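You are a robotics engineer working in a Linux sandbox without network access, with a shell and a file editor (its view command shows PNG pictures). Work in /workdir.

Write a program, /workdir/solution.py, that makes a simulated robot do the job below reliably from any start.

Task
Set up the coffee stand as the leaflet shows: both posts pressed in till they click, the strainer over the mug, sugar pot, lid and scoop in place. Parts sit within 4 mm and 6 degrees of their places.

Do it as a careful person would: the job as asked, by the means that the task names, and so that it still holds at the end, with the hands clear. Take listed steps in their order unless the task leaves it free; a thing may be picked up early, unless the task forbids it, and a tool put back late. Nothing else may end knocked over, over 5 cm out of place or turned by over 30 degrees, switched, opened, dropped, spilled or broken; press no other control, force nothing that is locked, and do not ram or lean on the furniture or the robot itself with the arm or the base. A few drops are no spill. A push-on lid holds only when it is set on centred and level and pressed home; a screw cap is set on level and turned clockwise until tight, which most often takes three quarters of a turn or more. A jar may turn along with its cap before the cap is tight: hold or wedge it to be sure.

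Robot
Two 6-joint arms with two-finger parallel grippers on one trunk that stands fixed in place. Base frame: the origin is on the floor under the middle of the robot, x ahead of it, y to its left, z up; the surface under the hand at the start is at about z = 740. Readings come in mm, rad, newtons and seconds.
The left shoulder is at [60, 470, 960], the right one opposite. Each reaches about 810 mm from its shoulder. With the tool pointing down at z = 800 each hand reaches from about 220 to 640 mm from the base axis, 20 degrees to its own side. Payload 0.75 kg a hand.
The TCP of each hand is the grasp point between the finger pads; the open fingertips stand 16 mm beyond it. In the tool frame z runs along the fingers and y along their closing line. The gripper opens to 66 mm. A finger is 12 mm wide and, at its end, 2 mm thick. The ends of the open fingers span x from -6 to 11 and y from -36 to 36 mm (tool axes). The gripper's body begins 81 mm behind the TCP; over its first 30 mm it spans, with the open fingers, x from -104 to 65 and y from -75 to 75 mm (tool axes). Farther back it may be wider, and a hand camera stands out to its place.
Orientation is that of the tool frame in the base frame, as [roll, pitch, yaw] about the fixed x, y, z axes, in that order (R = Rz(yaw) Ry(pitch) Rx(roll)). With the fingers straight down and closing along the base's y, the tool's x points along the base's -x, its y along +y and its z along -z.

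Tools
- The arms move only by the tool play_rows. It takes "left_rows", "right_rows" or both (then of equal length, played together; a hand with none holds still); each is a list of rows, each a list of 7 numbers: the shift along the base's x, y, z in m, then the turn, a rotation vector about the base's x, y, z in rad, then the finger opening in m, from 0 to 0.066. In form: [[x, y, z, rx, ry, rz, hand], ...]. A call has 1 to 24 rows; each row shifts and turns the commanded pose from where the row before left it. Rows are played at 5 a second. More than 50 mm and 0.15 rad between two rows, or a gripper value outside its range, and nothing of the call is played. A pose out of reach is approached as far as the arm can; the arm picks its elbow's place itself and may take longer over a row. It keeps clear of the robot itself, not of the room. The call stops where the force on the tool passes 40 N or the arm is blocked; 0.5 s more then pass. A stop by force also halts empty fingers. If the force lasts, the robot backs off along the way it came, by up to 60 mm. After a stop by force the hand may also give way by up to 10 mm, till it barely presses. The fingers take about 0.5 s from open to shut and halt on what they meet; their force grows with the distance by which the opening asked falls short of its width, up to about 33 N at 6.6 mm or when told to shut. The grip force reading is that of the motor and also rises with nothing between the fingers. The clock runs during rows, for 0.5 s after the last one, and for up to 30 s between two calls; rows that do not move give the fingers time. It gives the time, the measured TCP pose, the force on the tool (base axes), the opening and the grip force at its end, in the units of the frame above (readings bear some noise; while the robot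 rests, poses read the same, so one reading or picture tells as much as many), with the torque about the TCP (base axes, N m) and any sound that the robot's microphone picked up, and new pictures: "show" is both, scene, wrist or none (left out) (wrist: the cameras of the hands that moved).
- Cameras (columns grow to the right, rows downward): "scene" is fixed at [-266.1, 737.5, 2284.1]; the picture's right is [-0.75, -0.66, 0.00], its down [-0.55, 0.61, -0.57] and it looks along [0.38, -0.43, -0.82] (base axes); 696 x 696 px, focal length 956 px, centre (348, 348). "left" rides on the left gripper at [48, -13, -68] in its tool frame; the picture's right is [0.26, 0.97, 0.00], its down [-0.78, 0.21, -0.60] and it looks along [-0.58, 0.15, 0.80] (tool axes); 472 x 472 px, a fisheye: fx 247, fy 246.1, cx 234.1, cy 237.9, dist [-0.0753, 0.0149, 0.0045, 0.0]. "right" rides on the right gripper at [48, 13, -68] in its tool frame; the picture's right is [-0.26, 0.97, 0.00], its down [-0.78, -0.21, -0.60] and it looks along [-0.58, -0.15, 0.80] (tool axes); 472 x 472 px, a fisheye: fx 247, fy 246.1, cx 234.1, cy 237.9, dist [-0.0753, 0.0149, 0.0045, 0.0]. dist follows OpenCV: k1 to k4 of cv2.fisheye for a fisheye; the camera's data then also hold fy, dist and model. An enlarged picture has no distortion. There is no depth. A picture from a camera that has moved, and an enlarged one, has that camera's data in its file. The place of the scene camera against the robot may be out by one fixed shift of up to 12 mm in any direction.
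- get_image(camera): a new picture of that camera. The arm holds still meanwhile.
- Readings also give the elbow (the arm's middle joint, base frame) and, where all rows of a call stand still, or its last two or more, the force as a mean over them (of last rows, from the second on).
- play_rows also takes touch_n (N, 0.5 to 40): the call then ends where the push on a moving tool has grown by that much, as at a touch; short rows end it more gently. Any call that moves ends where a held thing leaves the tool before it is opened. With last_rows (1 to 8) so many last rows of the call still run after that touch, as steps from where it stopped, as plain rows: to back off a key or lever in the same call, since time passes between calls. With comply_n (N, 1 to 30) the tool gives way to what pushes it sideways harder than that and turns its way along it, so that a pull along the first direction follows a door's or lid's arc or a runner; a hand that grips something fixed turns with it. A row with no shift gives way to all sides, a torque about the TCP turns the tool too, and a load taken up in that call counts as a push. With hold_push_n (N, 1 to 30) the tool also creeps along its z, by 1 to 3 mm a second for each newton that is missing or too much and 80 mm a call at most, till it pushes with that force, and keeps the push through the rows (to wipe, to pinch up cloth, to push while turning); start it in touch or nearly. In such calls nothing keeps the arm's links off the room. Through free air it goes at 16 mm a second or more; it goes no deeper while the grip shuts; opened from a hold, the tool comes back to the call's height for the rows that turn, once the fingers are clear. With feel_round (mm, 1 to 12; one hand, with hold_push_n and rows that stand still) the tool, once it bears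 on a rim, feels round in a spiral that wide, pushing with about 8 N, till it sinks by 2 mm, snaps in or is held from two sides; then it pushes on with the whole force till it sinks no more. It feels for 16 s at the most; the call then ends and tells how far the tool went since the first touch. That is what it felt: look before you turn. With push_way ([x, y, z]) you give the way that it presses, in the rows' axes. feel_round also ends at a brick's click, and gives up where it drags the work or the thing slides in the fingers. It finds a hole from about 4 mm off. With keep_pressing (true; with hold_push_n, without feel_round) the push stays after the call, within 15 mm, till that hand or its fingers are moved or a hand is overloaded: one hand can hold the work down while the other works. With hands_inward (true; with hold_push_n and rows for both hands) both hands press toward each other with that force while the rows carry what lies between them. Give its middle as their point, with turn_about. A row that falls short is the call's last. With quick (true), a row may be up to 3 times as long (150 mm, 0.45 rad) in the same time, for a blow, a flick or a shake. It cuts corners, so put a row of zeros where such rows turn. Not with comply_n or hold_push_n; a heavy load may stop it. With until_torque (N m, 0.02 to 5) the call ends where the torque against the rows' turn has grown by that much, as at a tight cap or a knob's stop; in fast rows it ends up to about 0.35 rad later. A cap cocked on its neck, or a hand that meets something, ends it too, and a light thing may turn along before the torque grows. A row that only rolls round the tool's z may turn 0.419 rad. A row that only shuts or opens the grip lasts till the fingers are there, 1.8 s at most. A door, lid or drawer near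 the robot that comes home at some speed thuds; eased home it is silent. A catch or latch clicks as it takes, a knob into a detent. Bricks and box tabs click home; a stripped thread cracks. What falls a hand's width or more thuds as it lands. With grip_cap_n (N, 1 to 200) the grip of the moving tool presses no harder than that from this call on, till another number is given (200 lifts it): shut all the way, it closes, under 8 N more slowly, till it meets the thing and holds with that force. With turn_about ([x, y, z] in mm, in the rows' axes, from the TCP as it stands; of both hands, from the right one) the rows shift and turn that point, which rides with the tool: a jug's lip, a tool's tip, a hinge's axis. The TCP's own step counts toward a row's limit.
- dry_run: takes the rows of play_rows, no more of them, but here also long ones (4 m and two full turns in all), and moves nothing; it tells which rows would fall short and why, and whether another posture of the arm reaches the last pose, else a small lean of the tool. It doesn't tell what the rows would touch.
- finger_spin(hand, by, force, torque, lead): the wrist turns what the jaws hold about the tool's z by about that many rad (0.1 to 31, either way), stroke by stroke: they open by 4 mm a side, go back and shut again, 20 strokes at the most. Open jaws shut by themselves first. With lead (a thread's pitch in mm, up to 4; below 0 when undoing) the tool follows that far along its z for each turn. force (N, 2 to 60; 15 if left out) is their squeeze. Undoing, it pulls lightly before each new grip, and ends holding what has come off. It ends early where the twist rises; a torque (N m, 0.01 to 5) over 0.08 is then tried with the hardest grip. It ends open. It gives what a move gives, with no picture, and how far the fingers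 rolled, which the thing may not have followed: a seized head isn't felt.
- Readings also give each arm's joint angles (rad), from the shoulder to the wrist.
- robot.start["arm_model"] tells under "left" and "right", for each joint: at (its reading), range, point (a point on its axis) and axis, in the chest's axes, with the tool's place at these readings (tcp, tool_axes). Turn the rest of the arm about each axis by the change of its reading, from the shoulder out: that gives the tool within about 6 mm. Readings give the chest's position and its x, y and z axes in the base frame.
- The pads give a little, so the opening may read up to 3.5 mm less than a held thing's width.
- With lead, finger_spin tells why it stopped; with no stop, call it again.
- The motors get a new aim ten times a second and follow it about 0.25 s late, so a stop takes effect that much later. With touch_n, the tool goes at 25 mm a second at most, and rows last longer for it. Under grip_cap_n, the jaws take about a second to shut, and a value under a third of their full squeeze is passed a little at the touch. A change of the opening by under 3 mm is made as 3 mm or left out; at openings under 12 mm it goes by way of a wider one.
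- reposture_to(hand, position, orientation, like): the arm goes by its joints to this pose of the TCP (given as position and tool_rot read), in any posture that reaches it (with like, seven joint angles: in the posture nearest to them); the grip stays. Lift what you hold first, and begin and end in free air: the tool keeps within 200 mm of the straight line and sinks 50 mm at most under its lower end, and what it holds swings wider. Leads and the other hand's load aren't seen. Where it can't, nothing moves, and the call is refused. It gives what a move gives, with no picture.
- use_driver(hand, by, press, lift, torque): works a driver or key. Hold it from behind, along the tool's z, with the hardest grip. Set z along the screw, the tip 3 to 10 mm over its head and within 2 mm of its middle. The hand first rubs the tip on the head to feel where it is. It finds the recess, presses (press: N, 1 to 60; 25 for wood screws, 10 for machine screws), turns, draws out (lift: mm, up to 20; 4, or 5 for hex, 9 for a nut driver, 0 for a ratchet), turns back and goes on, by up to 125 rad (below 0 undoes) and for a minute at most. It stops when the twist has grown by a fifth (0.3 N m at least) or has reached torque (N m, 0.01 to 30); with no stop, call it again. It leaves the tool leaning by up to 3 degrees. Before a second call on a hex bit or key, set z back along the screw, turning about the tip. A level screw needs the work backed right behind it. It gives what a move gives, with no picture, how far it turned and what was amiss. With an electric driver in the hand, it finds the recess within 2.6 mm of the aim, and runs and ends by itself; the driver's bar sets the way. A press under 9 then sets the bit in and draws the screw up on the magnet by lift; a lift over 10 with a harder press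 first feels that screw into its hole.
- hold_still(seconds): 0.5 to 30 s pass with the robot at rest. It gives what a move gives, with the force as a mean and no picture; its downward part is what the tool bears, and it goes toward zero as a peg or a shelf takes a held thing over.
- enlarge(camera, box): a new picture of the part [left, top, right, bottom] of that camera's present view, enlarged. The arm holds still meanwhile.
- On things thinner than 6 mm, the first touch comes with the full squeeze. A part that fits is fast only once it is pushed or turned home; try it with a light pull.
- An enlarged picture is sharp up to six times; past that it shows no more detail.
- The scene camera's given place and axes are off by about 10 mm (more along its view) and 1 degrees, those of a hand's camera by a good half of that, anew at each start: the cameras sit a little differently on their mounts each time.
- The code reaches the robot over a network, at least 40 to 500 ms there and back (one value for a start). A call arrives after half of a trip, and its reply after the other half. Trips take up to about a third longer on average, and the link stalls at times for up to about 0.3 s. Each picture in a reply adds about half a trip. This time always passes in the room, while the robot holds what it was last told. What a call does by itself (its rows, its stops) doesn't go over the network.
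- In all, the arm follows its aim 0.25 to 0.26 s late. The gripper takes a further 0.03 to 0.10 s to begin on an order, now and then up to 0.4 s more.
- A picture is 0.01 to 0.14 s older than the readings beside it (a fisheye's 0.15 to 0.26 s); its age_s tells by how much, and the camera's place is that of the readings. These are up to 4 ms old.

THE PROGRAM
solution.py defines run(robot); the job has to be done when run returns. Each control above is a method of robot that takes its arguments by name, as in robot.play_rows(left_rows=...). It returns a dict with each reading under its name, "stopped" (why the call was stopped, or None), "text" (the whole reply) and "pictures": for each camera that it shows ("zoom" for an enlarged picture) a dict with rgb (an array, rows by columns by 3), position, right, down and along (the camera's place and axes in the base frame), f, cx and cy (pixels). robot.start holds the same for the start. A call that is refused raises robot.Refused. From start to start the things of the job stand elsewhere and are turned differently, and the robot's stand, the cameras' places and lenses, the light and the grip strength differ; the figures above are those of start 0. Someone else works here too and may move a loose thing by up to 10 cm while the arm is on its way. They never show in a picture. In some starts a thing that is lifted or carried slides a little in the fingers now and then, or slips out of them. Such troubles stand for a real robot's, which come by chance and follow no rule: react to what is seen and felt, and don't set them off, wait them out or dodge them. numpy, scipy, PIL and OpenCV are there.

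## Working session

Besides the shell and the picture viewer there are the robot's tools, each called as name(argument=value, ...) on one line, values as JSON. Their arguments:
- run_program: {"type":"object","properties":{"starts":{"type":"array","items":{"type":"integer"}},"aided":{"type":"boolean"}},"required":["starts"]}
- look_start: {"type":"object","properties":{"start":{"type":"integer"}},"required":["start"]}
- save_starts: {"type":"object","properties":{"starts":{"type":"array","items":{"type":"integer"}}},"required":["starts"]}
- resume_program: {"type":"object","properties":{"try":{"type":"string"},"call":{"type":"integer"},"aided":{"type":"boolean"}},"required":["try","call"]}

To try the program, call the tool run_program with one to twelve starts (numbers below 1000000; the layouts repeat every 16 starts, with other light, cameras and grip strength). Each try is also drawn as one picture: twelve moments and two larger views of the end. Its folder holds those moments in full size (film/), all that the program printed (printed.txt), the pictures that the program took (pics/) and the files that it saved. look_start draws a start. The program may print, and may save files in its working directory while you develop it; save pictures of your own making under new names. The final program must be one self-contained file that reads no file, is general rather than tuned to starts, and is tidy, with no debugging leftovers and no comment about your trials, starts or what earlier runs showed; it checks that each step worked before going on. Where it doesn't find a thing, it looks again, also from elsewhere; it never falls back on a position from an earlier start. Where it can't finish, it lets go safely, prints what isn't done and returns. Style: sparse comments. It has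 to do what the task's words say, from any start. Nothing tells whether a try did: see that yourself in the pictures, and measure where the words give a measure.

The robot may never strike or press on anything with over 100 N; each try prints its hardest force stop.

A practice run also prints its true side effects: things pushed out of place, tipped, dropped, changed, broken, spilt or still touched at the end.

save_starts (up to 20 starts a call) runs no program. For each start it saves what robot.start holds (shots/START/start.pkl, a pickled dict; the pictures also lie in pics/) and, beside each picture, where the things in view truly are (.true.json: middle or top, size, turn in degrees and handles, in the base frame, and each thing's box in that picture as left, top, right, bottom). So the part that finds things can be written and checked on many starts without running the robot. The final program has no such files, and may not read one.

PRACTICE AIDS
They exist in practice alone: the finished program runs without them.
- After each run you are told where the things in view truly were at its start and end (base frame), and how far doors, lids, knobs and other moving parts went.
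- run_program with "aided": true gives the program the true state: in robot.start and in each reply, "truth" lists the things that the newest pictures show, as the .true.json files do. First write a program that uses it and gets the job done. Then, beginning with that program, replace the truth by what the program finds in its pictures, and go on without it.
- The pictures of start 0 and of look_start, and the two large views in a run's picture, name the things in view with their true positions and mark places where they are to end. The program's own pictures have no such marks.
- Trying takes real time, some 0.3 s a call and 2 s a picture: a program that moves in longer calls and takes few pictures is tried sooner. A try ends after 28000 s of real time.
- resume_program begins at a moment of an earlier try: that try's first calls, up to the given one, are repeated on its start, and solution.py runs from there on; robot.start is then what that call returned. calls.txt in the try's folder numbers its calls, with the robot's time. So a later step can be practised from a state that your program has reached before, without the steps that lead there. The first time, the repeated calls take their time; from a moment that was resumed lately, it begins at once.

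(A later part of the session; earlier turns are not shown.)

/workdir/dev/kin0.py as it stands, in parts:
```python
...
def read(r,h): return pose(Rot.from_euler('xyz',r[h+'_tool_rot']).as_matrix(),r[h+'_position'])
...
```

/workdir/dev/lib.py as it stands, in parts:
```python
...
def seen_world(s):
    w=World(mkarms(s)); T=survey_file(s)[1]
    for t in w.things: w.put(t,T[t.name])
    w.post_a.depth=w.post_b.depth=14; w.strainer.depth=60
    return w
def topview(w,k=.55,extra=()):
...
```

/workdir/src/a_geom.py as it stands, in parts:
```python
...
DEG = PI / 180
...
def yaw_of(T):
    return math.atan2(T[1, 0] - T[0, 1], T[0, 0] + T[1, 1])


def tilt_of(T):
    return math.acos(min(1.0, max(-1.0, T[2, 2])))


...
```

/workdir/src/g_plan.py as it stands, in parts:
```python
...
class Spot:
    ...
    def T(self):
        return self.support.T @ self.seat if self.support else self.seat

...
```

```bash
cd /workdir && cat src/g_plan.py src/h_job.py
```

```text
# ---------------------------------------------------------------- grips

LEANS = np.array([0, 10, 20, 28, 35, 41, 46, 51, -10, -20, -28, -35, -41, -46, -51]) * DEG
ALL_LEANS = np.r_[LEANS, np.array([62, 75, 90, 110, 130, -62, -75, -90, -110, -130]) * DEG]
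HAND_CORNERS = np.vstack([list(itertools.product(*limits.T)) for limits in HAND_BOXES])
HAND_PROBES = np.array([(x, y, -72) for x in (-26, 26) for y in range(-77, 78, 22)] + [(x, y, -93) for y in (-24, 0, 24)
                       for x in (-50, -72, -94, -116)] + [(x, y, -68) for x in (45, 67) for y in (-25, 0, 25)], np.float32)


class Grip:
    """The tool's pose in a part's frame, the width there, the opening to come with, and the way back till clear."""

    def __init__(self, G, width, opening, cost, standoff):
        self.G, self.width, self.opening, self.cost, self.standoff = G, width, opening, cost, standoff


def pinches(kind, centre, closing, down, width, depth, cost=0.0, leans=LEANS, spare=8.0, askew=0):
    """Grips across width whose fingertips reach depth past the centre, the tool leaning about the closing line.

    With askew there are also grips tipped sideways by that many degrees, which right the part as they shut."""
    grips, opening, centre = [], min(OPEN, width + 2 * spare), np.array(centre, float)
    for lean, flip in itertools.product(leans, (1, -1)):
        y, z = flip * closing, rotv(closing * lean) @ down
        reach = min(TIP, (depth - 5 * abs(math.sin(lean))) / max(math.cos(lean), 1e-3))
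        G = pose(np.array([np.cross(y, z), y, z]).T, centre + z * (reach - TIP) - 2 * np.cross(y, z))
        P = apply(inv(G), kind.cloud)
        free = finger_gap(np.vstack([P, P + 12 * Z]), opening).min() > 2 and finger_gap(P, width).min() > -2.5
        if reach > -1 and (free or kind is BASE) and body_gap(P).min() > 8:
            lane = (np.abs(P[:, 0]) < 25) & (np.abs(P[:, 1]) < opening / 2 + 15)
            standoff = max(30.0, TIP + 14 - P[lane, 2].min())
            grips.append(Grip(G, width, opening, cost, standoff))
            for tip in (askew, -askew) if askew and abs(lean) < 0.85 else ():
                swing = pose(rotv(np.cross(closing, down) * tip * DEG), centre - 1.5 * down) @ pose(p=-centre)
                grips.append(Grip(swing @ G, width, opening, cost + 2.5, standoff))
    return grips


def around(degrees):
    return rot_z(degrees * DEG)[:, 0]


@functools.lru_cache(None)
def grips_of(kind):
    pinch, sets = functools.partial(pinches, kind), []
    if kind is BASE:
        sets = [pinch((MUG_SPOT[0], side * 42.3, 22), Y, -Z, 28, 3, spare=7) for side in (1, -1)]
        sets += [pinch((POT_SPOT[0], -49.6, 22), Y, -Z, 13, 3, 0.6, spare=7),
                 pinch((111.6, POT_SPOT[1], 22), X, -Z, 13, 3, 0.9, spare=7)]
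    elif kind is MUG:
        sets = [pinch(42 * Z, around(a), -Z, 55.5, 15, abs(a) / 150, ALL_LEANS) for a in range(-60, 61, 15)]
        sets += [pinch(26.6 * around(a) + 50 * Z, around(a), -Z, 3, 7, 2, spare=7) for a in range(-45, 226, 15)]
    elif kind is POT:
        sets = [pinch(33 * Z, X, -Z, 49, 14, 0, ALL_LEANS, askew=10), pinch((23.4, 0, 41), X, -Z, 2.5, 7, 2, spare=7)]
    elif kind is LID:
        sets = [pinch(21 * Z, X, -Z, 15.8, 6, 0, ALL_LEANS, 7, 14)]
    elif kind is POST:
        sets = [pinch(z * Z, X, -Z, 17.2, 16, cost, ALL_LEANS) for z, cost in ((116, 0), (132, 0.3))]
        sets += [pinch(z * Z, X, Y, 17.2, 8, 0.8) for z in (80, 115)]
    elif kind is SCOOP:
        rolls = ((0, 5.2, 7), (12, 4.6, 5), (-12, 4.6, 5), (22, 3.7, 4.5), (-22, 3.7, 4.5), (32, 2.6, 4), (-32, 2.6, 4))
        sets = [pinch(z * Z, around(a + b), around(a + b + 90), 12, depth, abs(z - 45) / 60 + (a / 18) ** 2, spare=spare)
                for z in (12, 32, 45, 58) for a, depth, spare in rolls for b in (0, 180)]
        sets += [pinch(89 * Z, X, -Z, 30, 12, 0.3, LEANS[np.abs(LEANS) < 0.75])]
        sets += [pinch(89 * Z, rot_y(a * DEG)[:, 0], side * Y, 30, 5.2, 1.5 + (side < 0), spare=7)
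                 for a in (0, 20, -20, 40, -40, 55, -55) for side in (1, -1)]
    elif kind is YOKE:
        sets = [pinch(33.3 * around(a) + 6 * Z, around(a), -Z, 11.5, 4, 0.2 + abs(a - 90) / 60) for a in (90, 65, 115, 50, 130)]
        sets += [pinch((x, 0, 6), Y, -Z, 32, 4, (x - 50) / 50) for x in (54, 66)] + [pinch((51.8, 0, 6), X, -Z, 48.5, 4, 0.3)]
    elif kind is STRAINER:
        sets = [pinch((0, -62, 6), rot_y(a * DEG)[:, 0], -rot_y(a * DEG)[:, 2], 11.4, 12, abs(a) / 40, ALL_LEANS)
                for a in (0, 15, -15, 30, -30, 45, -45)]
    return sum(sets, [])


def symmetries(kind):
    count = kind.fold or 36
    return np.array([pose(rot_z(2 * PI * k / count)) for k in range(count)])


# ---------------------------------------------------------------- room to move

def headroom(tools, opening):
    """How high the fingertips and the rest of the hand stay over the table."""
    up, height = tools[..., 2, :3], tools[..., 2, 3] - TABLE_Z
    tips = np.minimum(7.9 * up[..., 0], -2.2 * up[..., 0]) - np.abs(up[..., 1]) * (opening / 2 + 1) + TIP * up[..., 2]
    return height + tips, height + (up @ HAND_CORNERS.T).min(-1)


def strain(arm, tools):
    """What these tool poses cost the arm; inf where it cannot work."""
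    q = arm.solve(tools)
    cost = ((np.maximum(1.05 - q[..., 2], 0) / 0.36) ** 2 + 0.15 * q[..., 3] ** 2 + 1.6 * (1 + tools[..., 2, 2])
            + (np.maximum(0.75 - q[..., 4], 0) / 0.4) ** 2 + (np.maximum(np.abs(q[..., 5]) - 2.2, 0) / 0.6) ** 2
            + (np.maximum(q[..., 4] - 1.85, 0) / 0.3) ** 2)
    return np.where(within(q, np.array([0.1, 0.05, 0.14, 0.2, 0.07, 0.17])), cost, np.inf)


class Room:
    """The obstacles as points."""

    def __init__(self, world, *but):
        self.points = np.vstack([PLATFORM.cloud] + [thing.cloud for thing in world.known(*but) if not thing.holder])
        self.tree = cKDTree(self.points)

    def heights(self):
        heights = np.full((256, 400), TABLE_Z - 9, np.float32)
        np.maximum.at(heights, self.cells(self.points), self.points[:, 2])
        return cv2.dilate(heights, cv2.getStructuringElement(cv2.MORPH_CROSS, (3, 3)))

    @staticmethod
    def cells(P):
        return np.clip(P[..., 0] / 4, 0, 255).astype(int), np.clip(P[..., 1] / 4 + 200, 0, 399).astype(int)

    def blocked(self, tools):
        """A quick test of many tool poses for those whose hand is plainly in something."""
        P = HAND_PROBES @ tools[:, :3, :3].transpose(0, 2, 1) + tools[:, None, :3, 3]
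        return (P[..., 2] < self.heights[self.cells(P)] + 6).any(1)

    def hand_gap(self, arm, q, opening):
        """The least room left around the fingers and, with an allowance, around the hand and forearm."""
        _, joints, T = arm.frames(q + arm.offsets)
        P = apply(inv(T), self.points[self.tree.query_ball_point(apply(T, -90 * Z), 175)])
        gap = min(40.0, finger_gap(P, opening).min(), body_gap(P).min() - 7) if len(P) else 40.0
        forearm = np.linspace(joints[2], joints[3], 10)
        return min(gap, self.tree.query(forearm, distance_upper_bound=100)[0].min() - 38)

    def gap(self, arm, q, opening, load=None):
        """The same in travel, where the table and the load count too."""
        T = arm.tool_at(q)
        gap = min(self.hand_gap(arm, q, opening), *headroom(T, opening))
        if load is not None:
            P = apply(T, load)
            gap = min(gap, self.tree.query(P, distance_upper_bound=40)[0].min(), P[:, 2].min() - TABLE_Z)
        return gap


def find_way(world, arm, goal):
    """The lowest free joint path to goal: up, across and down. What is held upright stays so."""
    room, held = Room(world), arm.held
    load = apply(held.T, held.kind.cloud[::len(held.kind.cloud) // 250 + 1]) if held else None
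    opening = arm.opening if held else max(arm.opening, arm.grip)
    A, B = arm.tool, arm.tool_at(goal)
    count = math.ceil(max(np.abs(goal - arm.q) * [600, 600, 500, 200, 200, 130]) / 16) + 2
    joints = np.linspace(arm.q, goal, count)
    across = np.array([arm.tool_at(q) for q in joints])
    wrists = across[:, :3, 3] - HAND * across[:, :3, 2]
    upright = held and max(tilt_of(A @ held.T), tilt_of(B @ held.T)) < 0.3
    if upright:
        ups = np.linspace((A @ held.T)[:3, 2], (B @ held.T)[:3, 2], count)
        across = np.array([pose(turn_between((T @ held.T)[:3, 2], unit(up)) @ T[:3, :3]) for T, up in zip(across, ups)])
    ends = [room.gap(arm, q, opening, load) for q in (arm.q, goal)]
    best = (-np.inf, None)
    for level in (0, 800, 825, 855, 890, 930, 970, 1010, 1060, 1120, 1180):
        heights = np.linspace(max(A[2, 3], level), max(B[2, 3], level), count)
        if level and level < min(A[2, 3], B[2, 3]):
            continue
        up, down = np.arange(A[2, 3], heights[0] - 1, 15), np.arange(B[2, 3], heights[-1] - 1, 15)[::-1]
        k = np.r_[[0] * len(up), np.arange(count), [count - 1] * len(down)].astype(int)
        T, W = across[k], wrists[k] - arm.shoulder
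        W[:, 2] = np.r_[up, heights, down] - HAND * T[:, 2, 2] - arm.shoulder[2]
        W[:, :2] *= np.minimum(1, np.sqrt(np.maximum(599 ** 2 - W[:, 2] ** 2, 1)) / np.hypot(W[:, 0], W[:, 1]))[:, None]
        T[:, :3, 3] = arm.shoulder + W + HAND * T[:, :3, 2]
        path = arm.solve(T)
        path[:, 3:] = joints[k, 3:] + wrap(path[:, 3:] - joints[k, 3:])
        path = np.clip(path, np.minimum(LOW, arm.q), np.maximum(HIGH, arm.q))
        if np.isnan(path).any() or np.abs(np.diff(path, axis=0)).max() > 0.6:
            continue
        gaps = np.array([room.gap(arm, q, opening, load) for q in path])
        first, last = len(up), len(up) + count - 1
        run = np.arange(len(path)) * min(5.0, 0.3 * (norm(B[:3, 3] - A[:3, 3]) + 100 * norm(between(A, B)[3:])) / count)
        need = np.minimum(20, np.minimum(min(gaps[first], 20) + run - run[first], min(gaps[last], 20) + run[last] - run)) - 3
        need[:first + 1], need[last:] = min(ends[0], 9) - 3, min(ends[1], 9) - 3
        spare = (gaps - need).min()
        if spare >= 0:
            return path[1:]
        best = max(best, (spare if gaps[first + 1:last].min(initial=9) > 4 else -np.inf, path[1:]), key=lambda b: b[0])
    if best[0] < -9:
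        raise Setback("no free way for the %s arm" % arm.side)
    return best[1]


# ---------------------------------------------------------------- routes

REGRIP = 3.0


class Spot:
    """A place for a part, given in its support's frame; depth is how far the part sinks into it."""

    def __init__(self, seat, support=None, depth=0.0, toll=0.0):
        self.seat, self.support, self.depth, self.toll = seat, support, depth, toll

    @property
    def T(self):
        return self.support.T @ self.seat if self.support else self.seat

    @property
    def lift(self):
        return self.depth + (14 if self.depth else 24)

    def turns(self, toll):
        return [Spot(self.seat @ pose(rot_z(a * DEG)), self.support, self.depth, toll) for a in range(15, 360, 15)]


def table_spots(world, thing, room):
    """Free places on the table, at several yaws, where the thing can wait for a new grip."""
    kind = thing.kind
    grid = np.array(list(itertools.product(range(270, 640, 25), range(-330, 440, 25))), float)
    free = cKDTree(room.points[:, :2]).query(grid)[0] - norm(np.ptp(kind.hull @ kind.rests[0][:2, :3].T, axis=0)) / 2.3
    reach = np.array([np.linalg.norm(grid - arm.shoulder[:2], axis=1) for arm in world.arms])
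    merit = np.where(free > 18, np.minimum(free, 60), -np.inf)
    places = []
    for far in (reach.max(0), reach.max(0), reach.max(0), np.maximum(reach[0], 430), np.maximum(reach[1], 430)):
        score = merit - 0.5 * far - 0.05 * np.linalg.norm(grid - thing.middle[:2], axis=1)
        if np.isfinite(score.max()):
            places.append(grid[score.argmax()])
            merit[np.linalg.norm(grid - places[-1], axis=1) < 80] = -np.inf
    spots = []
    for place, rest in itertools.product(places, kind.rests):
        round_ = kind.fold == 0 and tilt_of(rest) < 0.1
        for yaw in [0] if round_ else range(0, 360 // max(1, kind.fold), 30):
            T = flat_pose(*place, 0, yaw * DEG) @ rest
            spots.append(Spot(shifted(T, (place[0], place[1], 0) - apply(T, kind.mid) * [1, 1, 0])))
    return spots


def grip_costs(world, room, spots, tools, grips):
    """For each arm, spot, symmetry and grip: the cost of coming, gripping and lifting there."""
    width, standoff, price = np.array([((g.opening + g.width) / 2, g.standoff, g.cost) for g in grips]).T
    tips, body = headroom(tools, width)
    cost = np.full((2, *tips.shape), np.inf, np.float32)
    n, s, k = np.nonzero((tips > -1) & (body > 11) & (tools[..., 2, 2] < 0.1))
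    poses = np.repeat(tools[None, n, s, k], 3, 0)
    poses[1, :, :3, 3] -= poses[1, :, :3, 2] * standoff[k, None]
    poses[2, :, 2, 3] += np.array([spot.lift for spot in spots])[n]
    for a, arm in enumerate(world.arms):
        i = np.flatnonzero(np.linalg.norm(poses[0, :, :3, 3] - HAND * poses[0, :, :3, 2] - arm.shoulder, axis=1) < 600)
        i = i[~room.blocked(poses[0, i]) & ~room.blocked(poses[1, i])]
        cost[a, n[i], s[i], k[i]] = strain(arm, poses[:, i]).max(0)
    return cost + (price / 2 + 0.06 * np.maximum(22 - body, 0)).astype(np.float32)


class Leg:
    """One carry: an arm takes a part at the tool pose pick and leaves it at spot, with the tool at drop."""

    def __init__(self, cost, arm, grip, pick, spot, drop):
        self.cost, self.arm, self.grip, self.pick, self.spot, self.drop = cost, arm, grip, pick, spot, drop


def find_route(world, thing, goals, stops, shunned=()):
    """The first leg of the cheapest chain of carries that brings the thing to a goal, with new grips at stops."""
    room, grips = Room(world, thing), list(grips_of(thing.kind))
    if thing.holder:
        grips.append(Grip(inv(thing.T), thing.grip.width, thing.grip.opening, 0, thing.grip.standoff))
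    spots = [Spot(thing.pose, None, thing.depth)] + goals + stops
    tools = np.array([s.T for s in spots])[:, None, None] @ symmetries(thing.kind)[:, None] @ np.array([g.G for g in grips])
    cost = grip_costs(world, room, spots, tools, grips)
    for arm, T in shunned:
        cost[world.arms.index(arm)] += 3 * (np.abs(tools - T) < [0.2, 0.2, 0.2, 25]).all((-1, -2))
    checked = np.zeros(cost.shape, bool)
    if thing.holder:
        cost[:, 0], checked[:, 0] = np.inf, True
        cost[world.arms.index(thing.holder), 0, 0, -1] = 0
    least, tolls = cost.min(2), np.array([s.toll for s in spots], np.float32)
    used = np.flatnonzero(np.isfinite(least).sum(1).max(0) > 1)
    fresh = np.where(used == len(grips_of(thing.kind)), np.inf, 0).astype(np.float32)
    for _ in range(600 if len(used) else 0):
        table = least[:, :, used]
        values = [np.where((np.arange(len(spots)) - 1) % len(spots) < len(goals), tolls, np.inf)]
        for _ in range(3 if stops else 0):
            onward = (table + values[-1][:, None]).min(1, keepdims=True) + fresh
            values.append(np.minimum(values[-1], (table + onward).min((0, 2)) + tolls + REGRIP))
            values[-1][0] = np.inf
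        chain, node, total = [], 0, None
        while not 0 < node <= len(goals):
            arrive = table + values.pop()[:, None]
            options = table[:, node] + arrive.min(1) + (fresh if node else 0)
            a, k = np.unravel_index(options.argmin(), options.shape)
            if not np.isfinite(options[a, k]):
                return None
            total, after = total or float(options[a, k]), arrive[a, :, k].argmin()
            chain += [(a, n, cost[a, n, :, used[k]].argmin(), used[k]) for n in (node, after)]
            node = after
        if all(checked[index] for index in chain):
            return Leg(total, world.arms[chain[0][0]], grips[chain[0][3]], tools[chain[0][1:]], spots[chain[1][1]],
                       tools[chain[1][1:]])
        for index in {index for index in chain if not checked[index]}:
            a, n, _, k = index
            arm, T, grip = world.arms[a], tools[index[1:]], grips[k]
            poses = [shifted(T, -T[:3, 2] * grip.standoff * part) for part in (0, 0.5, 1)] + [shifted(T, spots[n].lift * Z)]
            gap = min(room.hand_gap(arm, q, grip.opening) for q in arm.solve(np.array(poses)))
            cost[index] += 0.15 * max(12 - gap, 0) if gap > 2.5 else np.inf
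            checked[index], least[a, n, k] = True, cost[a, n, :, k].min()
    return None


# ---------------------------------------------------------------- the job

# Where the left hand stands to look over the table: x, y, z, heading, lean and roll. The right one mirrors it.
LOOKOUTS = [(300, 400, 1070, 0, -5, 0), (510, 390, 1040, -25, 5, 25), (450, 150, 1020, -20, 0, -10), (270, 130, 1040, -45, -8, 10)]
FURTHER_LOOKOUTS = [(580, 260, 1000, 10, 15, 0), (540, 520, 1020, -50, 0, 0), (330, 0, 990, -20, 15, 0), (300, 330, 1020, -90, 0, 30)]


class Job:
    def __init__(self, robot):
        self.arms = [Arm(robot, side) for side in ("left", "right")]
        self.world = World(self.arms)

    def lookout(self, arm, place):
        x, y, z, heading, lean, roll = place
        R = rot_z(-arm.sign * heading * DEG) @ rot_y(-lean * DEG) @ DOWN @ rot_z(arm.sign * roll * DEG)
        return arm.solve(pose(R, (x, -arm.sign * y, z)))

    def finger_view(self, arm):
        return arm.shoot(apply(arm.tool, [p for side in (1, -1) for p in finger_corners(arm.opening, side, -8, 30)]))

    def survey(self):
        """Looks over the table from above, calibrating each camera by its fingers on the way."""
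        w, views = self.world, []
        for arm in self.arms:
            arm.send([arm.aim + arm.inverse(shifted(arm.read, max(0.0, 1060 - arm.read[2, 3]) * Z)) - arm.q])
            arm.resync(PARK)
        for arm in self.arms:
            wide, close = [], []
            for k, place in enumerate(LOOKOUTS):
                arm.grip = 30 if k == 1 else OPEN
                arm.go(np.linspace(arm.q, self.lookout(arm, place), 8)[1:], rest=4)
                wide.append(arm.shoot())
                if k < 2:
                    close.append(self.finger_view(arm))
            arm.go(np.linspace(arm.q, PARK, 8)[1:])
            balance_white(arm, wide)
            for view in close:
                view.develop()
                w.sight_fingers(view)
            views += wide
            self.kept = getattr(self, "kept", []) + [(v, "f") for v in close] + [(v, "s") for v in wide]
        w.find_all(views)
```

```bash
cd /workdir && cat dev/lib.py dev/t_plan.py dev/t_why.py dev/e6.py dev/e7.py dev/e5.py dev/mont.py; ls runs; ls runs/010*
```

```text
import sys,json,glob,pickle,time,os
for f in sorted(glob.glob('/workdir/src/[a-z]_*.py')): exec(compile(open(f).read(),f,'exec'))
sys.path.insert(0,'/workdir/dev')
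from mont import mont
np.set_printoptions(suppress=True,linewidth=200,precision=2)
NAMES={'stand base':'base','coffee scoop':'scoop','enamel mug':'mug','sugar pot':'pot','sugar pot lid':'lid','ring yoke':'yoke','flannel strainer':'strainer','turned post':'post','strainer beaker':'beaker','yoke rest':'rest','peg block':'block'}
def truths(s):
    th={}
    for f in glob.glob(f'/workdir/shots/{s%16}/pics/*.true.json'):
        for t in json.load(open(f))['things']: th[(t['name'],round(t['centre'][1]))]=t
    return list(th.values())
def compare(w,tr):
    o=[]
    for t in w.things:
        n=t.name.split('_')[0]
        if t.T is None: o.append(f'{t.name}:MISSING'); continue
        c=[x for x in tr if NAMES.get(x['name'])==n]
        if not c: continue
        m=apply(t.pose,{'mug':(0,-10,28),'strainer':(0,-24,-24)}.get(n,t.kind.mid)); x=min(c,key=lambda x:norm(m-x['centre'])); e=m-x['centre']
        yaw=yaw_of(t.pose) if n!='scoop' else math.atan2(t.pose[1,0],t.pose[0,0])
        f=2 if n=='scoop' else t.kind.fold; ey=wrap((yaw-x['yaw']*DEG)*f)/f/DEG if f else 0
        o.append(f'{t.name[:6]} {norm(e[:2]):.1f}'+(f'z{e[2]:.0f}' if abs(e[2])>1.5 else '')+(f'@{ey:.0f}' if abs(ey)>1.5 else '')+('!!' if norm(e)>5 or abs(ey)>6 else ''))
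    return ' '.join(o)
def draw(w,v,k=2,things=None):
    v.locate(); im=cv2.resize(v.raw[:,:,::-1],None,fx=k,fy=k,interpolation=cv2.INTER_CUBIC); op=round(v.opening,1)
    items=[(t.kind.shape,v.tool@t.T if t.holder else t.T,w.scenery(v,t)) for t in (things or w.known()) if not t.holder or t.holder is v.arm]+[(fingers(op,0,30),v.tool,[(fingers(op,30),v.tool)]+w.scenery(v)[1:])]
    for parts,T,oth in items:
        o=Outline(v,parts,T,oth)
        if len(o)<2: continue
        o.search(4); m,t=o.match(T,2)
        for u,mm,tt,ww in zip(o.uv,m,t,o.weight):
            cv2.circle(im,tuple(int(a) for a in (u*k-.5)*16),18,(0,255,0) if abs(mm)<1.5 and tt/ww>.25 else ((0,0,255) if ww>.9 else (0,200,255)),-1,cv2.LINE_AA,4)
    return im
def mkarms(s=0):
    class R: start=pickle.load(open(f'/workdir/shots/{s%16}/start.pkl','rb'))
    return [Arm(R,h) for h in ('left','right')]
def mkview(arms,rec):
    side,tag,q,op,f,c,raw=rec; a=arms[side=='right']; a.q,a.opening=q,op; v=View(dict(f=f,cx=c[0],cy=c[1],rgb=raw),a); v.tag=tag; return v
def truth_world(s):
    arms=mkarms(s); w=World(arms); tr={}
    for t in truths(s): tr.setdefault(NAMES.get(t['name']),[]).append(t)
    def P(t,z=740): return flat_pose(*t['centre'][:2],z,t['yaw']*DEG)
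    def at(th,T,mid,c): w.put(th,shifted(T,(np.array(c)-apply(T,mid))*[1,1,0]))
    for n in ('base','pot','lid','rest'):
        if n in tr: w.put(getattr(w,n),P(tr[n][0]))
    t=tr['mug'][0]; at(w.mug,P(t),(0,-10,28),t['centre'])
    t=tr['strainer'][0]; at(w.strainer,P(t,820),(0,-24,-24),t['centre']); w.put(w.beaker,flat_pose(*w.strainer.T[:2,3],740))
    t=tr['yoke'][0]; w.put(w.yoke,P(t,t['centre'][2]-6))
    t=tr['scoop'][0]; at(w.scoop,P(t,0)@SCOOP.rests[0],SCOOP.mid,t['centre'])
    a,b=sorted(tr['post'],key=lambda t:t['centre'][1]); w.put(w.post_a,P(a,748)); w.put(w.post_b,P(b,748))
    d=np.subtract(b['centre'],a['centre']); w.put(w.block,flat_pose(*a['centre'][:2],740,math.atan2(d[1],d[0])))
    w.put(w.leaflet,flat_pose(875,60,740))
    return w
def survey_file(s): return pickle.load(open(f'/workdir/runs/00{8+(s>7)}_start{s}/views.pkl','rb'))
def seen_world(s):
    w=World(mkarms(s)); T=survey_file(s)[1]
    for t in w.things: w.put(t,T[t.name])
    w.post_a.depth=w.post_b.depth=14; w.strainer.depth=60
    return w
def topview(w,k=.55,extra=()):
    im=np.full((int(640*k),int(1150*k),3),235,np.uint8); f=lambda P:np.c_[(600-P[:,1])*k,(830-P[:,0])*k].astype(int)
    for a in w.arms:
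        for r in (590,690): cv2.circle(im,tuple(f(a.shoulder[None])[0].tolist()),int(r*k),(200,200,200),1)
    col=dict(base=(60,100,170),leaflet=(150,150,150),block=(90,190,210),beaker=(120,120,120),rest=(90,190,210),mug=(170,60,20),pot=(0,0,200),lid=(0,0,120),scoop=(0,150,0),post_a=(0,0,0),post_b=(0,0,0),yoke=(30,70,140),strainer=(160,0,160))
    for t in w.known():
        P=t.cloud
        if t.name=='base': P=P[(P[:,2]<760)|(np.abs(t.kind.cloud[:,1]+56)<1)]; P=P[P[:,2]>745]
        for u in f(P): cv2.circle(im,tuple(u.tolist()),0,col[t.name])
    for P in extra:
        for u in f(P): cv2.circle(im,tuple(u.tolist()),1,(255,0,0))
    return im
exec(open('/workdir/dev/lib.py').read())
t=time.time(); print({n:len(grips_of(k)) for n,k in dict(base=BASE,mug=MUG,pot=POT,lid=LID,post=POST,scoop=SCOOP,yoke=YOKE,strainer=STRAINER).items()},time.time()-t)
def goals(w):
    b=w.base
    return [(w.mug,Spot(flat_pose(*MUG_SPOT,18),b,6)),(w.pot,Spot(flat_pose(*POT_SPOT,18),b,6)),(w.lid,Spot(flat_pose(0,0,40.5),w.pot,5.5)),(w.scoop,Spot(flat_pose(*SCOOP_SPOT,10),b,14)),
     (w.post_a,Spot(flat_pose(*POST_SPOTS[1],10),b,14)),(w.post_b,Spot(flat_pose(*POST_SPOTS[0],10),b,14)),(w.yoke,Spot(flat_pose(-35,0,154),b,14)),(w.strainer,Spot(flat_pose(0,0,12),w.yoke,60))]
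def dry(w,s):
    o=[];t=time.time();tot=0
    for th,g in goals(w):
        if th is w.strainer: g=Spot(inv(w.yoke.T)@w.base.T@flat_pose(-35,0,166),w.yoke,60)
        here=Spot(th.T,None,{'post_a':14,'post_b':14,'strainer':60}.get(th.name,0)); txt=th.name[:4]+':'
        for hop in range(5):
            stops=table_spots(w,th,Room(w,th)) if th not in(w.strainer,w.post_a,w.post_b) else here.turns(0) if th is w.strainer else []
            if th in(w.mug,w.scoop,w.strainer): stops+=g.turns(0)
            r=find_route(w,th,[g],[])
            if not r or r.cost>REGRIP+.3: r=find_route(w,th,[g],stops) or r
            if not r: txt+='FAIL'; break
            c,arm,grip,A,spot,B=r.cost,r.arm,r.grip,r.pick,r.spot,r.drop
            if hop==0: txt+=f'{c:.1f}'; tot+=c
            txt+=f' {arm.side[0].upper()}{math.acos(-A[2,2])/DEG:.0f}'+(f'>{math.acos(-B[2,2])/DEG:.0f}' if abs(A[2,2]-B[2,2])>.02 else '')
            w.put(th,spot.T); here=spot; th.depth=spot.depth; txt+='*'*(grip.cost>1.4)
            if spot is g: break
            txt+='t' if not spot.support else 's'
        w.put(th,g.T); o.append(txt)
    print(s,f'{time.time()-t:.0f}s {tot:.0f}',' | '.join(o),flush=True)
if __name__=='__main__':
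  for s in map(int,sys.argv[1:]): dry(seen_world(s),s)
exec(open('/workdir/dev/t_plan.py').read().split("if __name__")[0])
def dbg(w,th,T,lift):
    room=Room(w,th); out=[]
    for arm in w.arms:
        n=[0,0,0]; best=(-99,)
        for S in symmetries(th.kind):
            for g in grips_of(th.kind):
                A=T@S@g.G; tips,body=headroom(A,(g.opening+g.width)/2)
                if not(tips>-1 and body>11): continue
                n[0]+=1
                P=np.array([A,shifted(A,-A[:3,2]*g.standoff),shifted(A,Z*lift)])
                if not np.isfinite(strain(arm,P)).all(): continue
                n[1]+=1; gs=[room.hand_gap(arm,q,g.opening) for q in arm.solve(P)]; gap=min(gs); U=P[np.argmin(gs)]
                if gap>best[0]:
                    L=apply(inv(U),room.points); fg,bg=finger_gap(L,g.opening),body_gap(L)-7; i=np.minimum(fg,bg).argmin()
                    best=(round(gap),round(math.acos(-A[2,2])/DEG),int(np.argmin(gs)),L[i].round().tolist(),round(min(fg[i],bg[i])),int(room.points[i,2]))
                n[2]+=int(gap>3)
        if n[1]: out.append((arm.side[0],n,best))
    return out
for s,n in eval(sys.argv[1]):
    w=seen_world(s); th=getattr(w,n); T=th.T
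    for t,g in goals(w):
        if t is th: break
        w.put(t,g.T)
    print(s,n,dbg(w,th,T,24),'GOAL',[x[:2] for x in dbg(w,th,g.T,20)])
import pickle
def run(robot):
    j=Job(robot); j.survey(); w=j.world
    print(' '.join(f'{t.name[:4]}{t.worth:.2f}' for t in w.things if hasattr(t,'worth')),np.round(w.scores,2))
    pickle.dump(([(v.arm.side,tag,v.q,v.opening,v.f,v.centre,v.raw) for v,tag in j.kept],{t.name:t.T for t in w.things}),open('views.pkl','wb'))
import pickle
def run(robot):
    j=Job(robot); L,R=j.arms; out=[]
    for a in j.arms: a.resync(PARK)
    C=camera_of(robot.start['pictures']['scene']); pic=robot.start['pictures']['scene']
    a=L; p=np.array([480,330,1130.]); ray=unit(p-C[:3,3])
    for name,ax in (('x',X),('-x',-X),('y',Y),('-y',-Y)):
        best=None
        for r in range(0,360,5):
            Rr=rotv(ray*r*DEG)@turn_between(ax,-ray); T=pose(Rr,p+Rr[:,2]*100); q=a.solve(T)
            if within(q,.1) and T[2,3]>1020 and T[0,3]<680:
                c=abs(q[3])+abs(q[4]-.8)*.5
                if best is None or c<best[0]: best=(c,q)
        if best is None: print(name,'none'); continue
        a.go(np.linspace(a.q,best[1],10)[1:],rest=4); print(name,a.q)
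        for P,h in ((apply(a.read,[0,0,-110]),85),(a.frames(a.q)[1][2:4].mean(0),125)):
            c=apply(inv(C),P); uv=348+pic['f']*c[:2]/c[2]; h=h*1.25
            b=[int(np.clip(v,0,696)) for v in (uv[0]-h,uv[1]-h,uv[0]+h,uv[1]+h)]
            z=robot.enlarge(camera='scene',box=b)['pictures']['zoom']; out.append((name,a.q.copy(),z))
    pickle.dump(out,open('hand.pkl','wb'))
import pickle
def aim_at(arm,point,far,az,lean,roll):
    point=np.array(point,float); d=point-arm.shoulder; a=math.atan2(d[1],d[0])+az*arm.sign
    R=rot_z(a)@rot_y(-lean)@DOWN@rot_z(roll*arm.sign)
    return pose(R,point-R[:,2]*far-R[:,0]*30)
SURVEY=[((420,400),370,0,.0,0),((610,330),400,.35,.35,-.2),((570,40),400,-.45,.42,.2),((380,70),350,.5,.15,-.1)]
def run(robot):
    arms=[Arm(robot,s) for s in ('left','right')]; out=[]
    for a in arms:
        a.resync(PARK)
    for a in arms:
        for k,(p,far,az,lean,roll) in enumerate(SURVEY):
            T=aim_at(a,(p[0],-a.sign*p[1],740),far,az,lean,roll); q=a.solve(T)
            a.go(list(np.linspace(a.q,q,8)[1:]),rest=4)
            if k==0:
                v=a.shoot(apply(a.tool,np.array(finger_corners(66,1,-8,30)+finger_corners(66,-1,-8,30)))); out.append((a.side,'f',v.q,v.opening,v.f,v.centre,v.raw))
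            v=a.shoot(apply(a.tool,[(x,y,400) for x in (-230,170) for y in (-230,230)])); out.append((a.side,'s',v.q,v.opening,v.f,v.centre,v.raw))
            if k==2:
                a.set_grip(30,4); v=a.shoot(apply(a.tool,np.array(finger_corners(30,1,-8,30)+finger_corners(30,-1,-8,30)))); out.append((a.side,'f',v.q,v.opening,v.f,v.centre,v.raw)); a.grip=66
        a.go(list(np.linspace(a.q,PARK,8)[1:]))
    pickle.dump((out,[a.lens for a in arms]),open('views.pkl','wb'))
import sys,cv2,numpy as np
def mont(fs,out,cols=3,size=None,labels=None):
    ims=[cv2.imread(f) if isinstance(f,str) else f for f in fs]
    size=size or max(i.shape[0] for i in ims); rows=(len(ims)+cols-1)//cols
    c=np.zeros((rows*size,cols*size,3),np.uint8)
    for k,i in enumerate(ims):
        s=size/max(i.shape[:2]); i=cv2.resize(i,None,fx=s,fy=s,interpolation=cv2.INTER_AREA if s<1 else cv2.INTER_CUBIC)[:size,:size].copy()
        lab=labels[k] if labels else (fs[k].split('/')[-1][:-4] if isinstance(fs[k],str) else str(k))
        cv2.putText(i,lab,(4,16),0,.5,(0,255,255),1)
        c[k//cols*size:k//cols*size+i.shape[0],k%cols*size:k%cols*size+i.shape[1]]=i
    cv2.imwrite(out,c)
if __name__=='__main__': mont(sys.argv[3:],'/tmp/a.png',int(sys.argv[1]),int(sys.argv[2]))
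002_start6
003_start1
004_start15
004_start4
004_start9
005_start4
005_start9
006_start25
006_start9
007_start0
007_start10
007_start11
007_start12
007_start13
007_start15
007_start2
007_start3
007_start5
007_start6
007_start7
007_start8
008_start0
008_start1
008_start2
008_start3
008_start4
008_start5
008_start6
008_start7
009_start10
009_start11
009_start12
009_start13
009_start14
009_start15
009_start8
009_start9
010_start0
calls.txt
film
film.png
hand.pkl
pics
printed.txt
solution.py
```

View /workdir/start0/pics/000_scene.png

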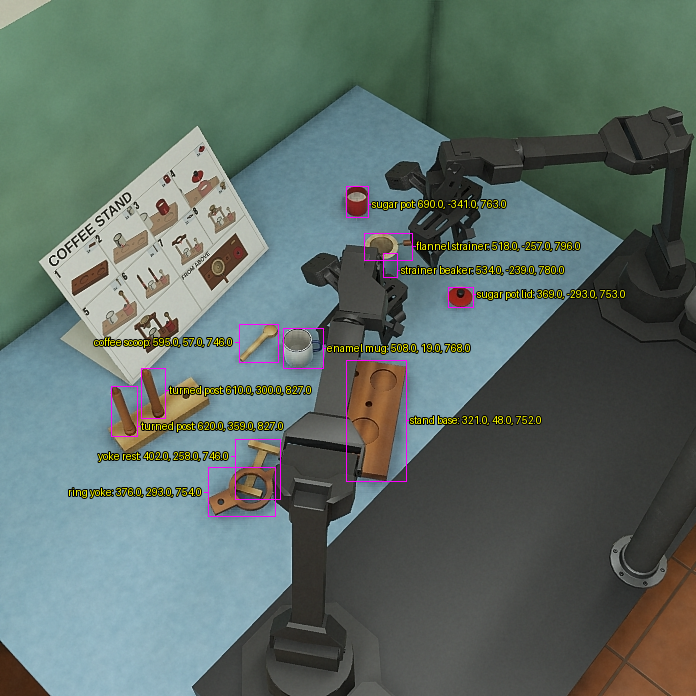

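```bash
cd /workdir && export OMP_NUM_THREADS=1 OPENBLAS_NUM_THREADS=1 && cat > /tmp/tv.py <<'E'
exec(open('/workdir/dev/lib.py').read())
ims=[]
for s in range(16):
    w=seen_world(s); im=topview(w,.42); cv2.putText(im,str(s),(4,16),0,.6,(0,0,0),2); ims.append(im)
    print(s,w.base.T[:2,3].round(),round(yaw_of(w.base.T)/DEG),'yoke tilt',round(tilt_of(w.yoke.T)/DEG))
cv2.imwrite('/tmp/a.png',np.vstack([np.hstack(ims[i:i+4]) for i in range(0,16,4)]))
E
python3 /tmp/tv.py
```

```text
0 [319.  49.] -58 yoke tilt 12
1 [400.  30.] -6 yoke tilt 0
2 [440.  56.] -130 yoke tilt 6
3 [428.  27.] -152 yoke tilt 10
4 [507.  68.] -174 yoke tilt 1
5 [568. -19.] -86 yoke tilt 6
6 [549.  31.] 28 yoke tilt 7
7 [461.  93.] 157 yoke tilt 11
8 [447. -39.] 162 yoke tilt 14
9 [495. -16.] -13 yoke tilt 1
10 [569. 188.] 32 yoke tilt 6
11 [475. 198.] 175 yoke tilt 1
12 [449. -72.] 151 yoke tilt 1
13 [599. 183.] -93 yoke tilt 2
14 [451. 154.] -12 yoke tilt 1
15 [414.  35.] -167 yoke tilt 0
```

View /tmp/a.png

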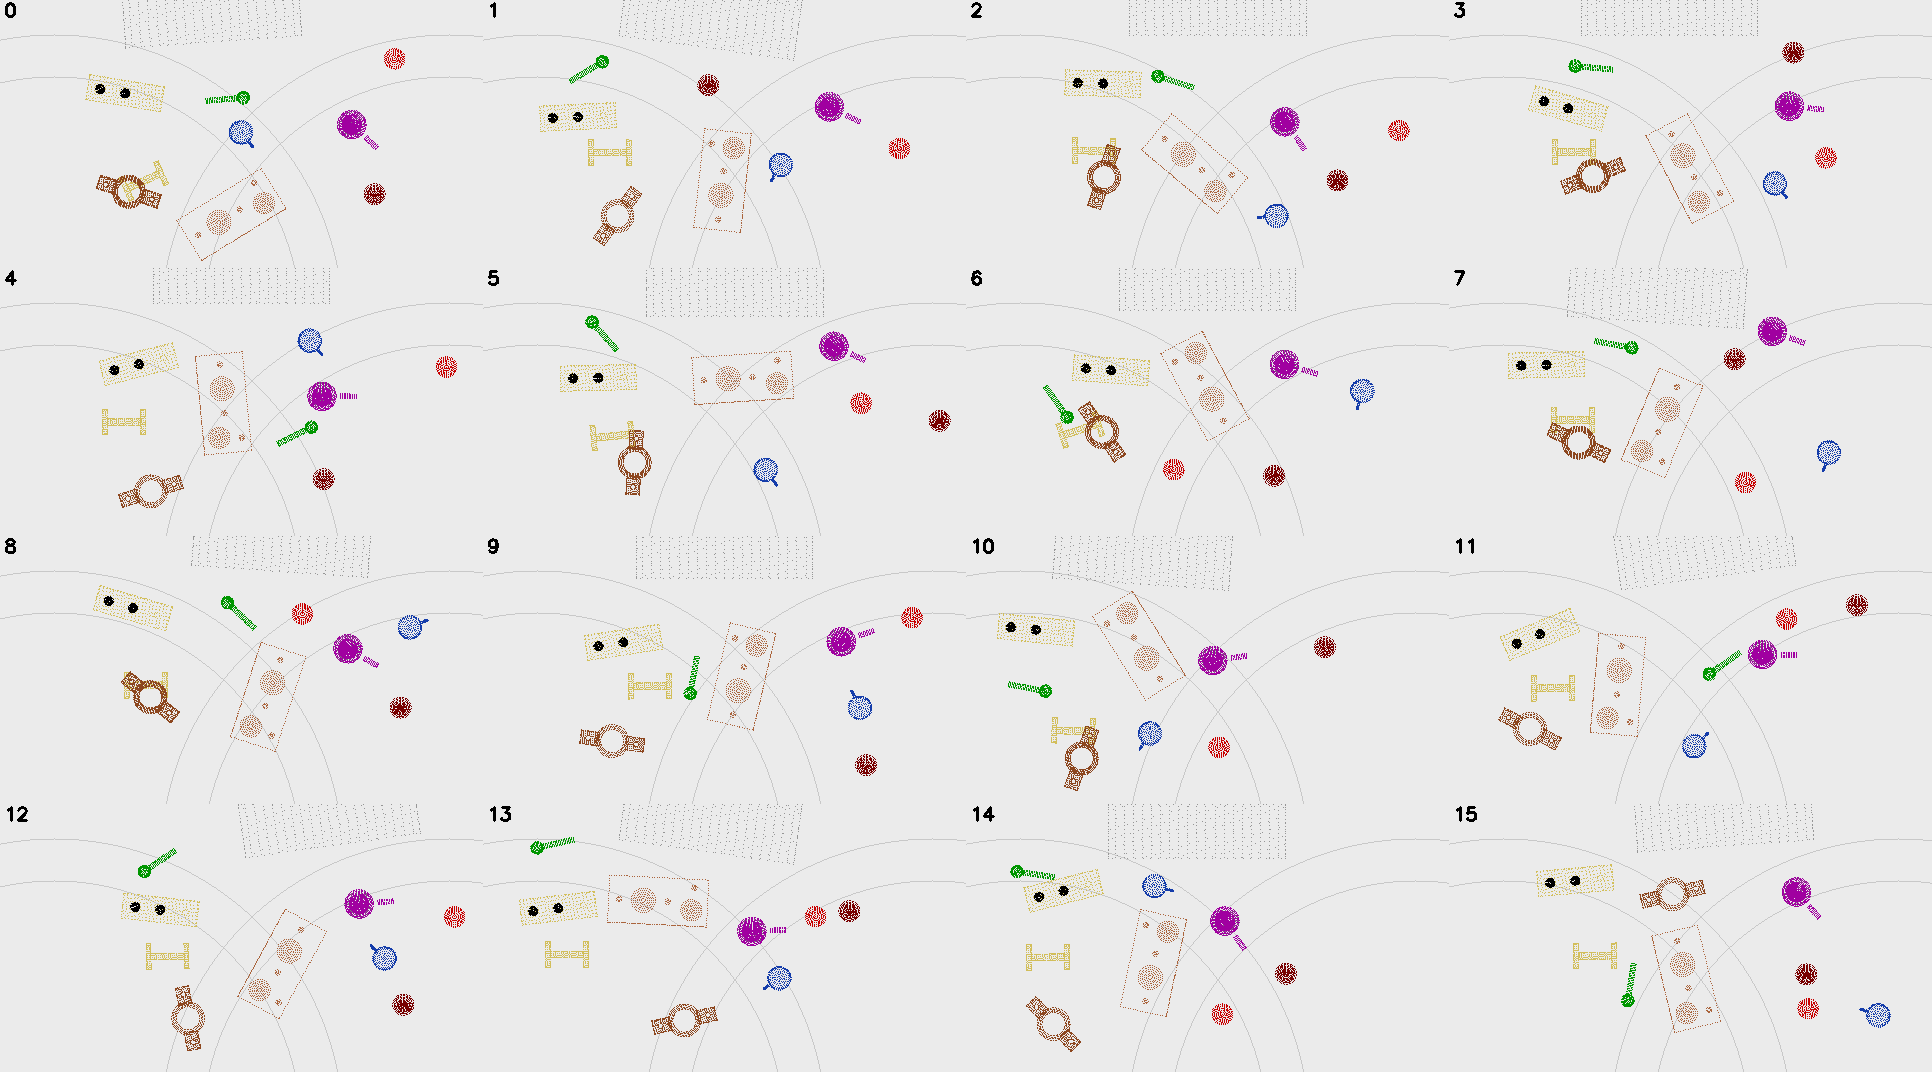

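```bash
cd /workdir && df -h . | tail -1; du -sh runs; ls runs/008_start0 runs/008_start0/pics | head -40; cat runs/008_start0/calls.txt | cut -c1-200 | head -20; python3 -c "
import cv2;print(cv2.imread('runs/008_start0/pics/'+sorted(__import__('os').listdir('runs/008_start0/pics'))[-1].replace('.json','.png')).shape)"; cat runs/005_start4/printed.txt | cut -c1-400 | head -30; python3 - <<'E'
import json
print(json.load(open('/workdir/shots/0/pics/000_scene.true.json'))['things'][:4])
E
```

```text
/dev/vda        252G  2.1G   80G   3% /
598M	runs
runs/008_start0:
calls.txt
film
film.png
pics
printed.txt
solution.py
views.pkl

runs/008_start0/pics:
000_left.json
000_left.png
000_right.json
000_right.png
000_scene.json
000_scene.png
007_zoom.json
007_zoom.png
008_zoom.json
008_zoom.png
011_zoom.json
011_zoom.png
012_zoom.json
012_zoom.png
014_zoom.json
014_zoom.png
017_zoom.json
017_zoom.png
021_zoom.json
021_zoom.png
022_zoom.json
022_zoom.png
024_zoom.json
024_zoom.png
025_zoom.json
025_zoom.png
028_zoom.json
028_zoom.png
030_zoom.json
030_zoom.png
1 0.9 s play_rows
2 3.1 s reposture_to
3 4.0 s play_rows
4 6.1 s reposture_to
5 8.8 s play_rows
6 9.1 s enlarge
7 9.6 s enlarge
8 13.0 s play_rows
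9 13.3 s enlarge
10 13.8 s enlarge
11 17.5 s play_rows
12 17.7 s enlarge
13 20.9 s play_rows
14 21.2 s enlarge
15 25.1 s play_rows
16 28.8 s play_rows
17 29.0 s enlarge
18 29.6 s enlarge
19 33.0 s play_rows
20 33.2 s enlarge
(472, 472, 3)
left 2.0 [ -6. -28.   5.   2.   2.  -3.] ['clock: 2.0']
right 4.2 [ -6. -29.   7.   0.   4.  -3.] ['clock: 4.2']
[{'name': 'stand base', 'centre': [321.0, 48.0, 752.0], 'size': [236.0, 112.0, 24.0], 'yaw': -58.0, 'tilt': 0, 'foot_top_z': [740.0, 764.0], 'box': [346, 360, 406, 481]}, {'name': 'coffee scoop', 'centre': [595.0, 57.0, 746.0], 'size': [30.0, 12.0, 104.0], 'yaw': 5.0, 'tilt': 90, 'foot_top_z': [740.0, 752.0], 'box': [239, 324, 278, 362]}, {'name': 'enamel mug', 'centre': [508.0, 19.0, 768.0], 'size': [55.0, 75.0, 56.0], 'yaw': -47.0, 'tilt': 0, 'foot_top_z': [740.0, 796.0], 'box': [283, 328, 323, 368]}, {'name': 'sugar pot', 'centre': [690.0, -341.0, 763.0], 'size': [49.0, 49.0, 46.0], 'yaw': -139.0, 'tilt': 0, 'foot_top_z': [740.0, 786.0], 'box': [346, 186, 368, 217]}]
```

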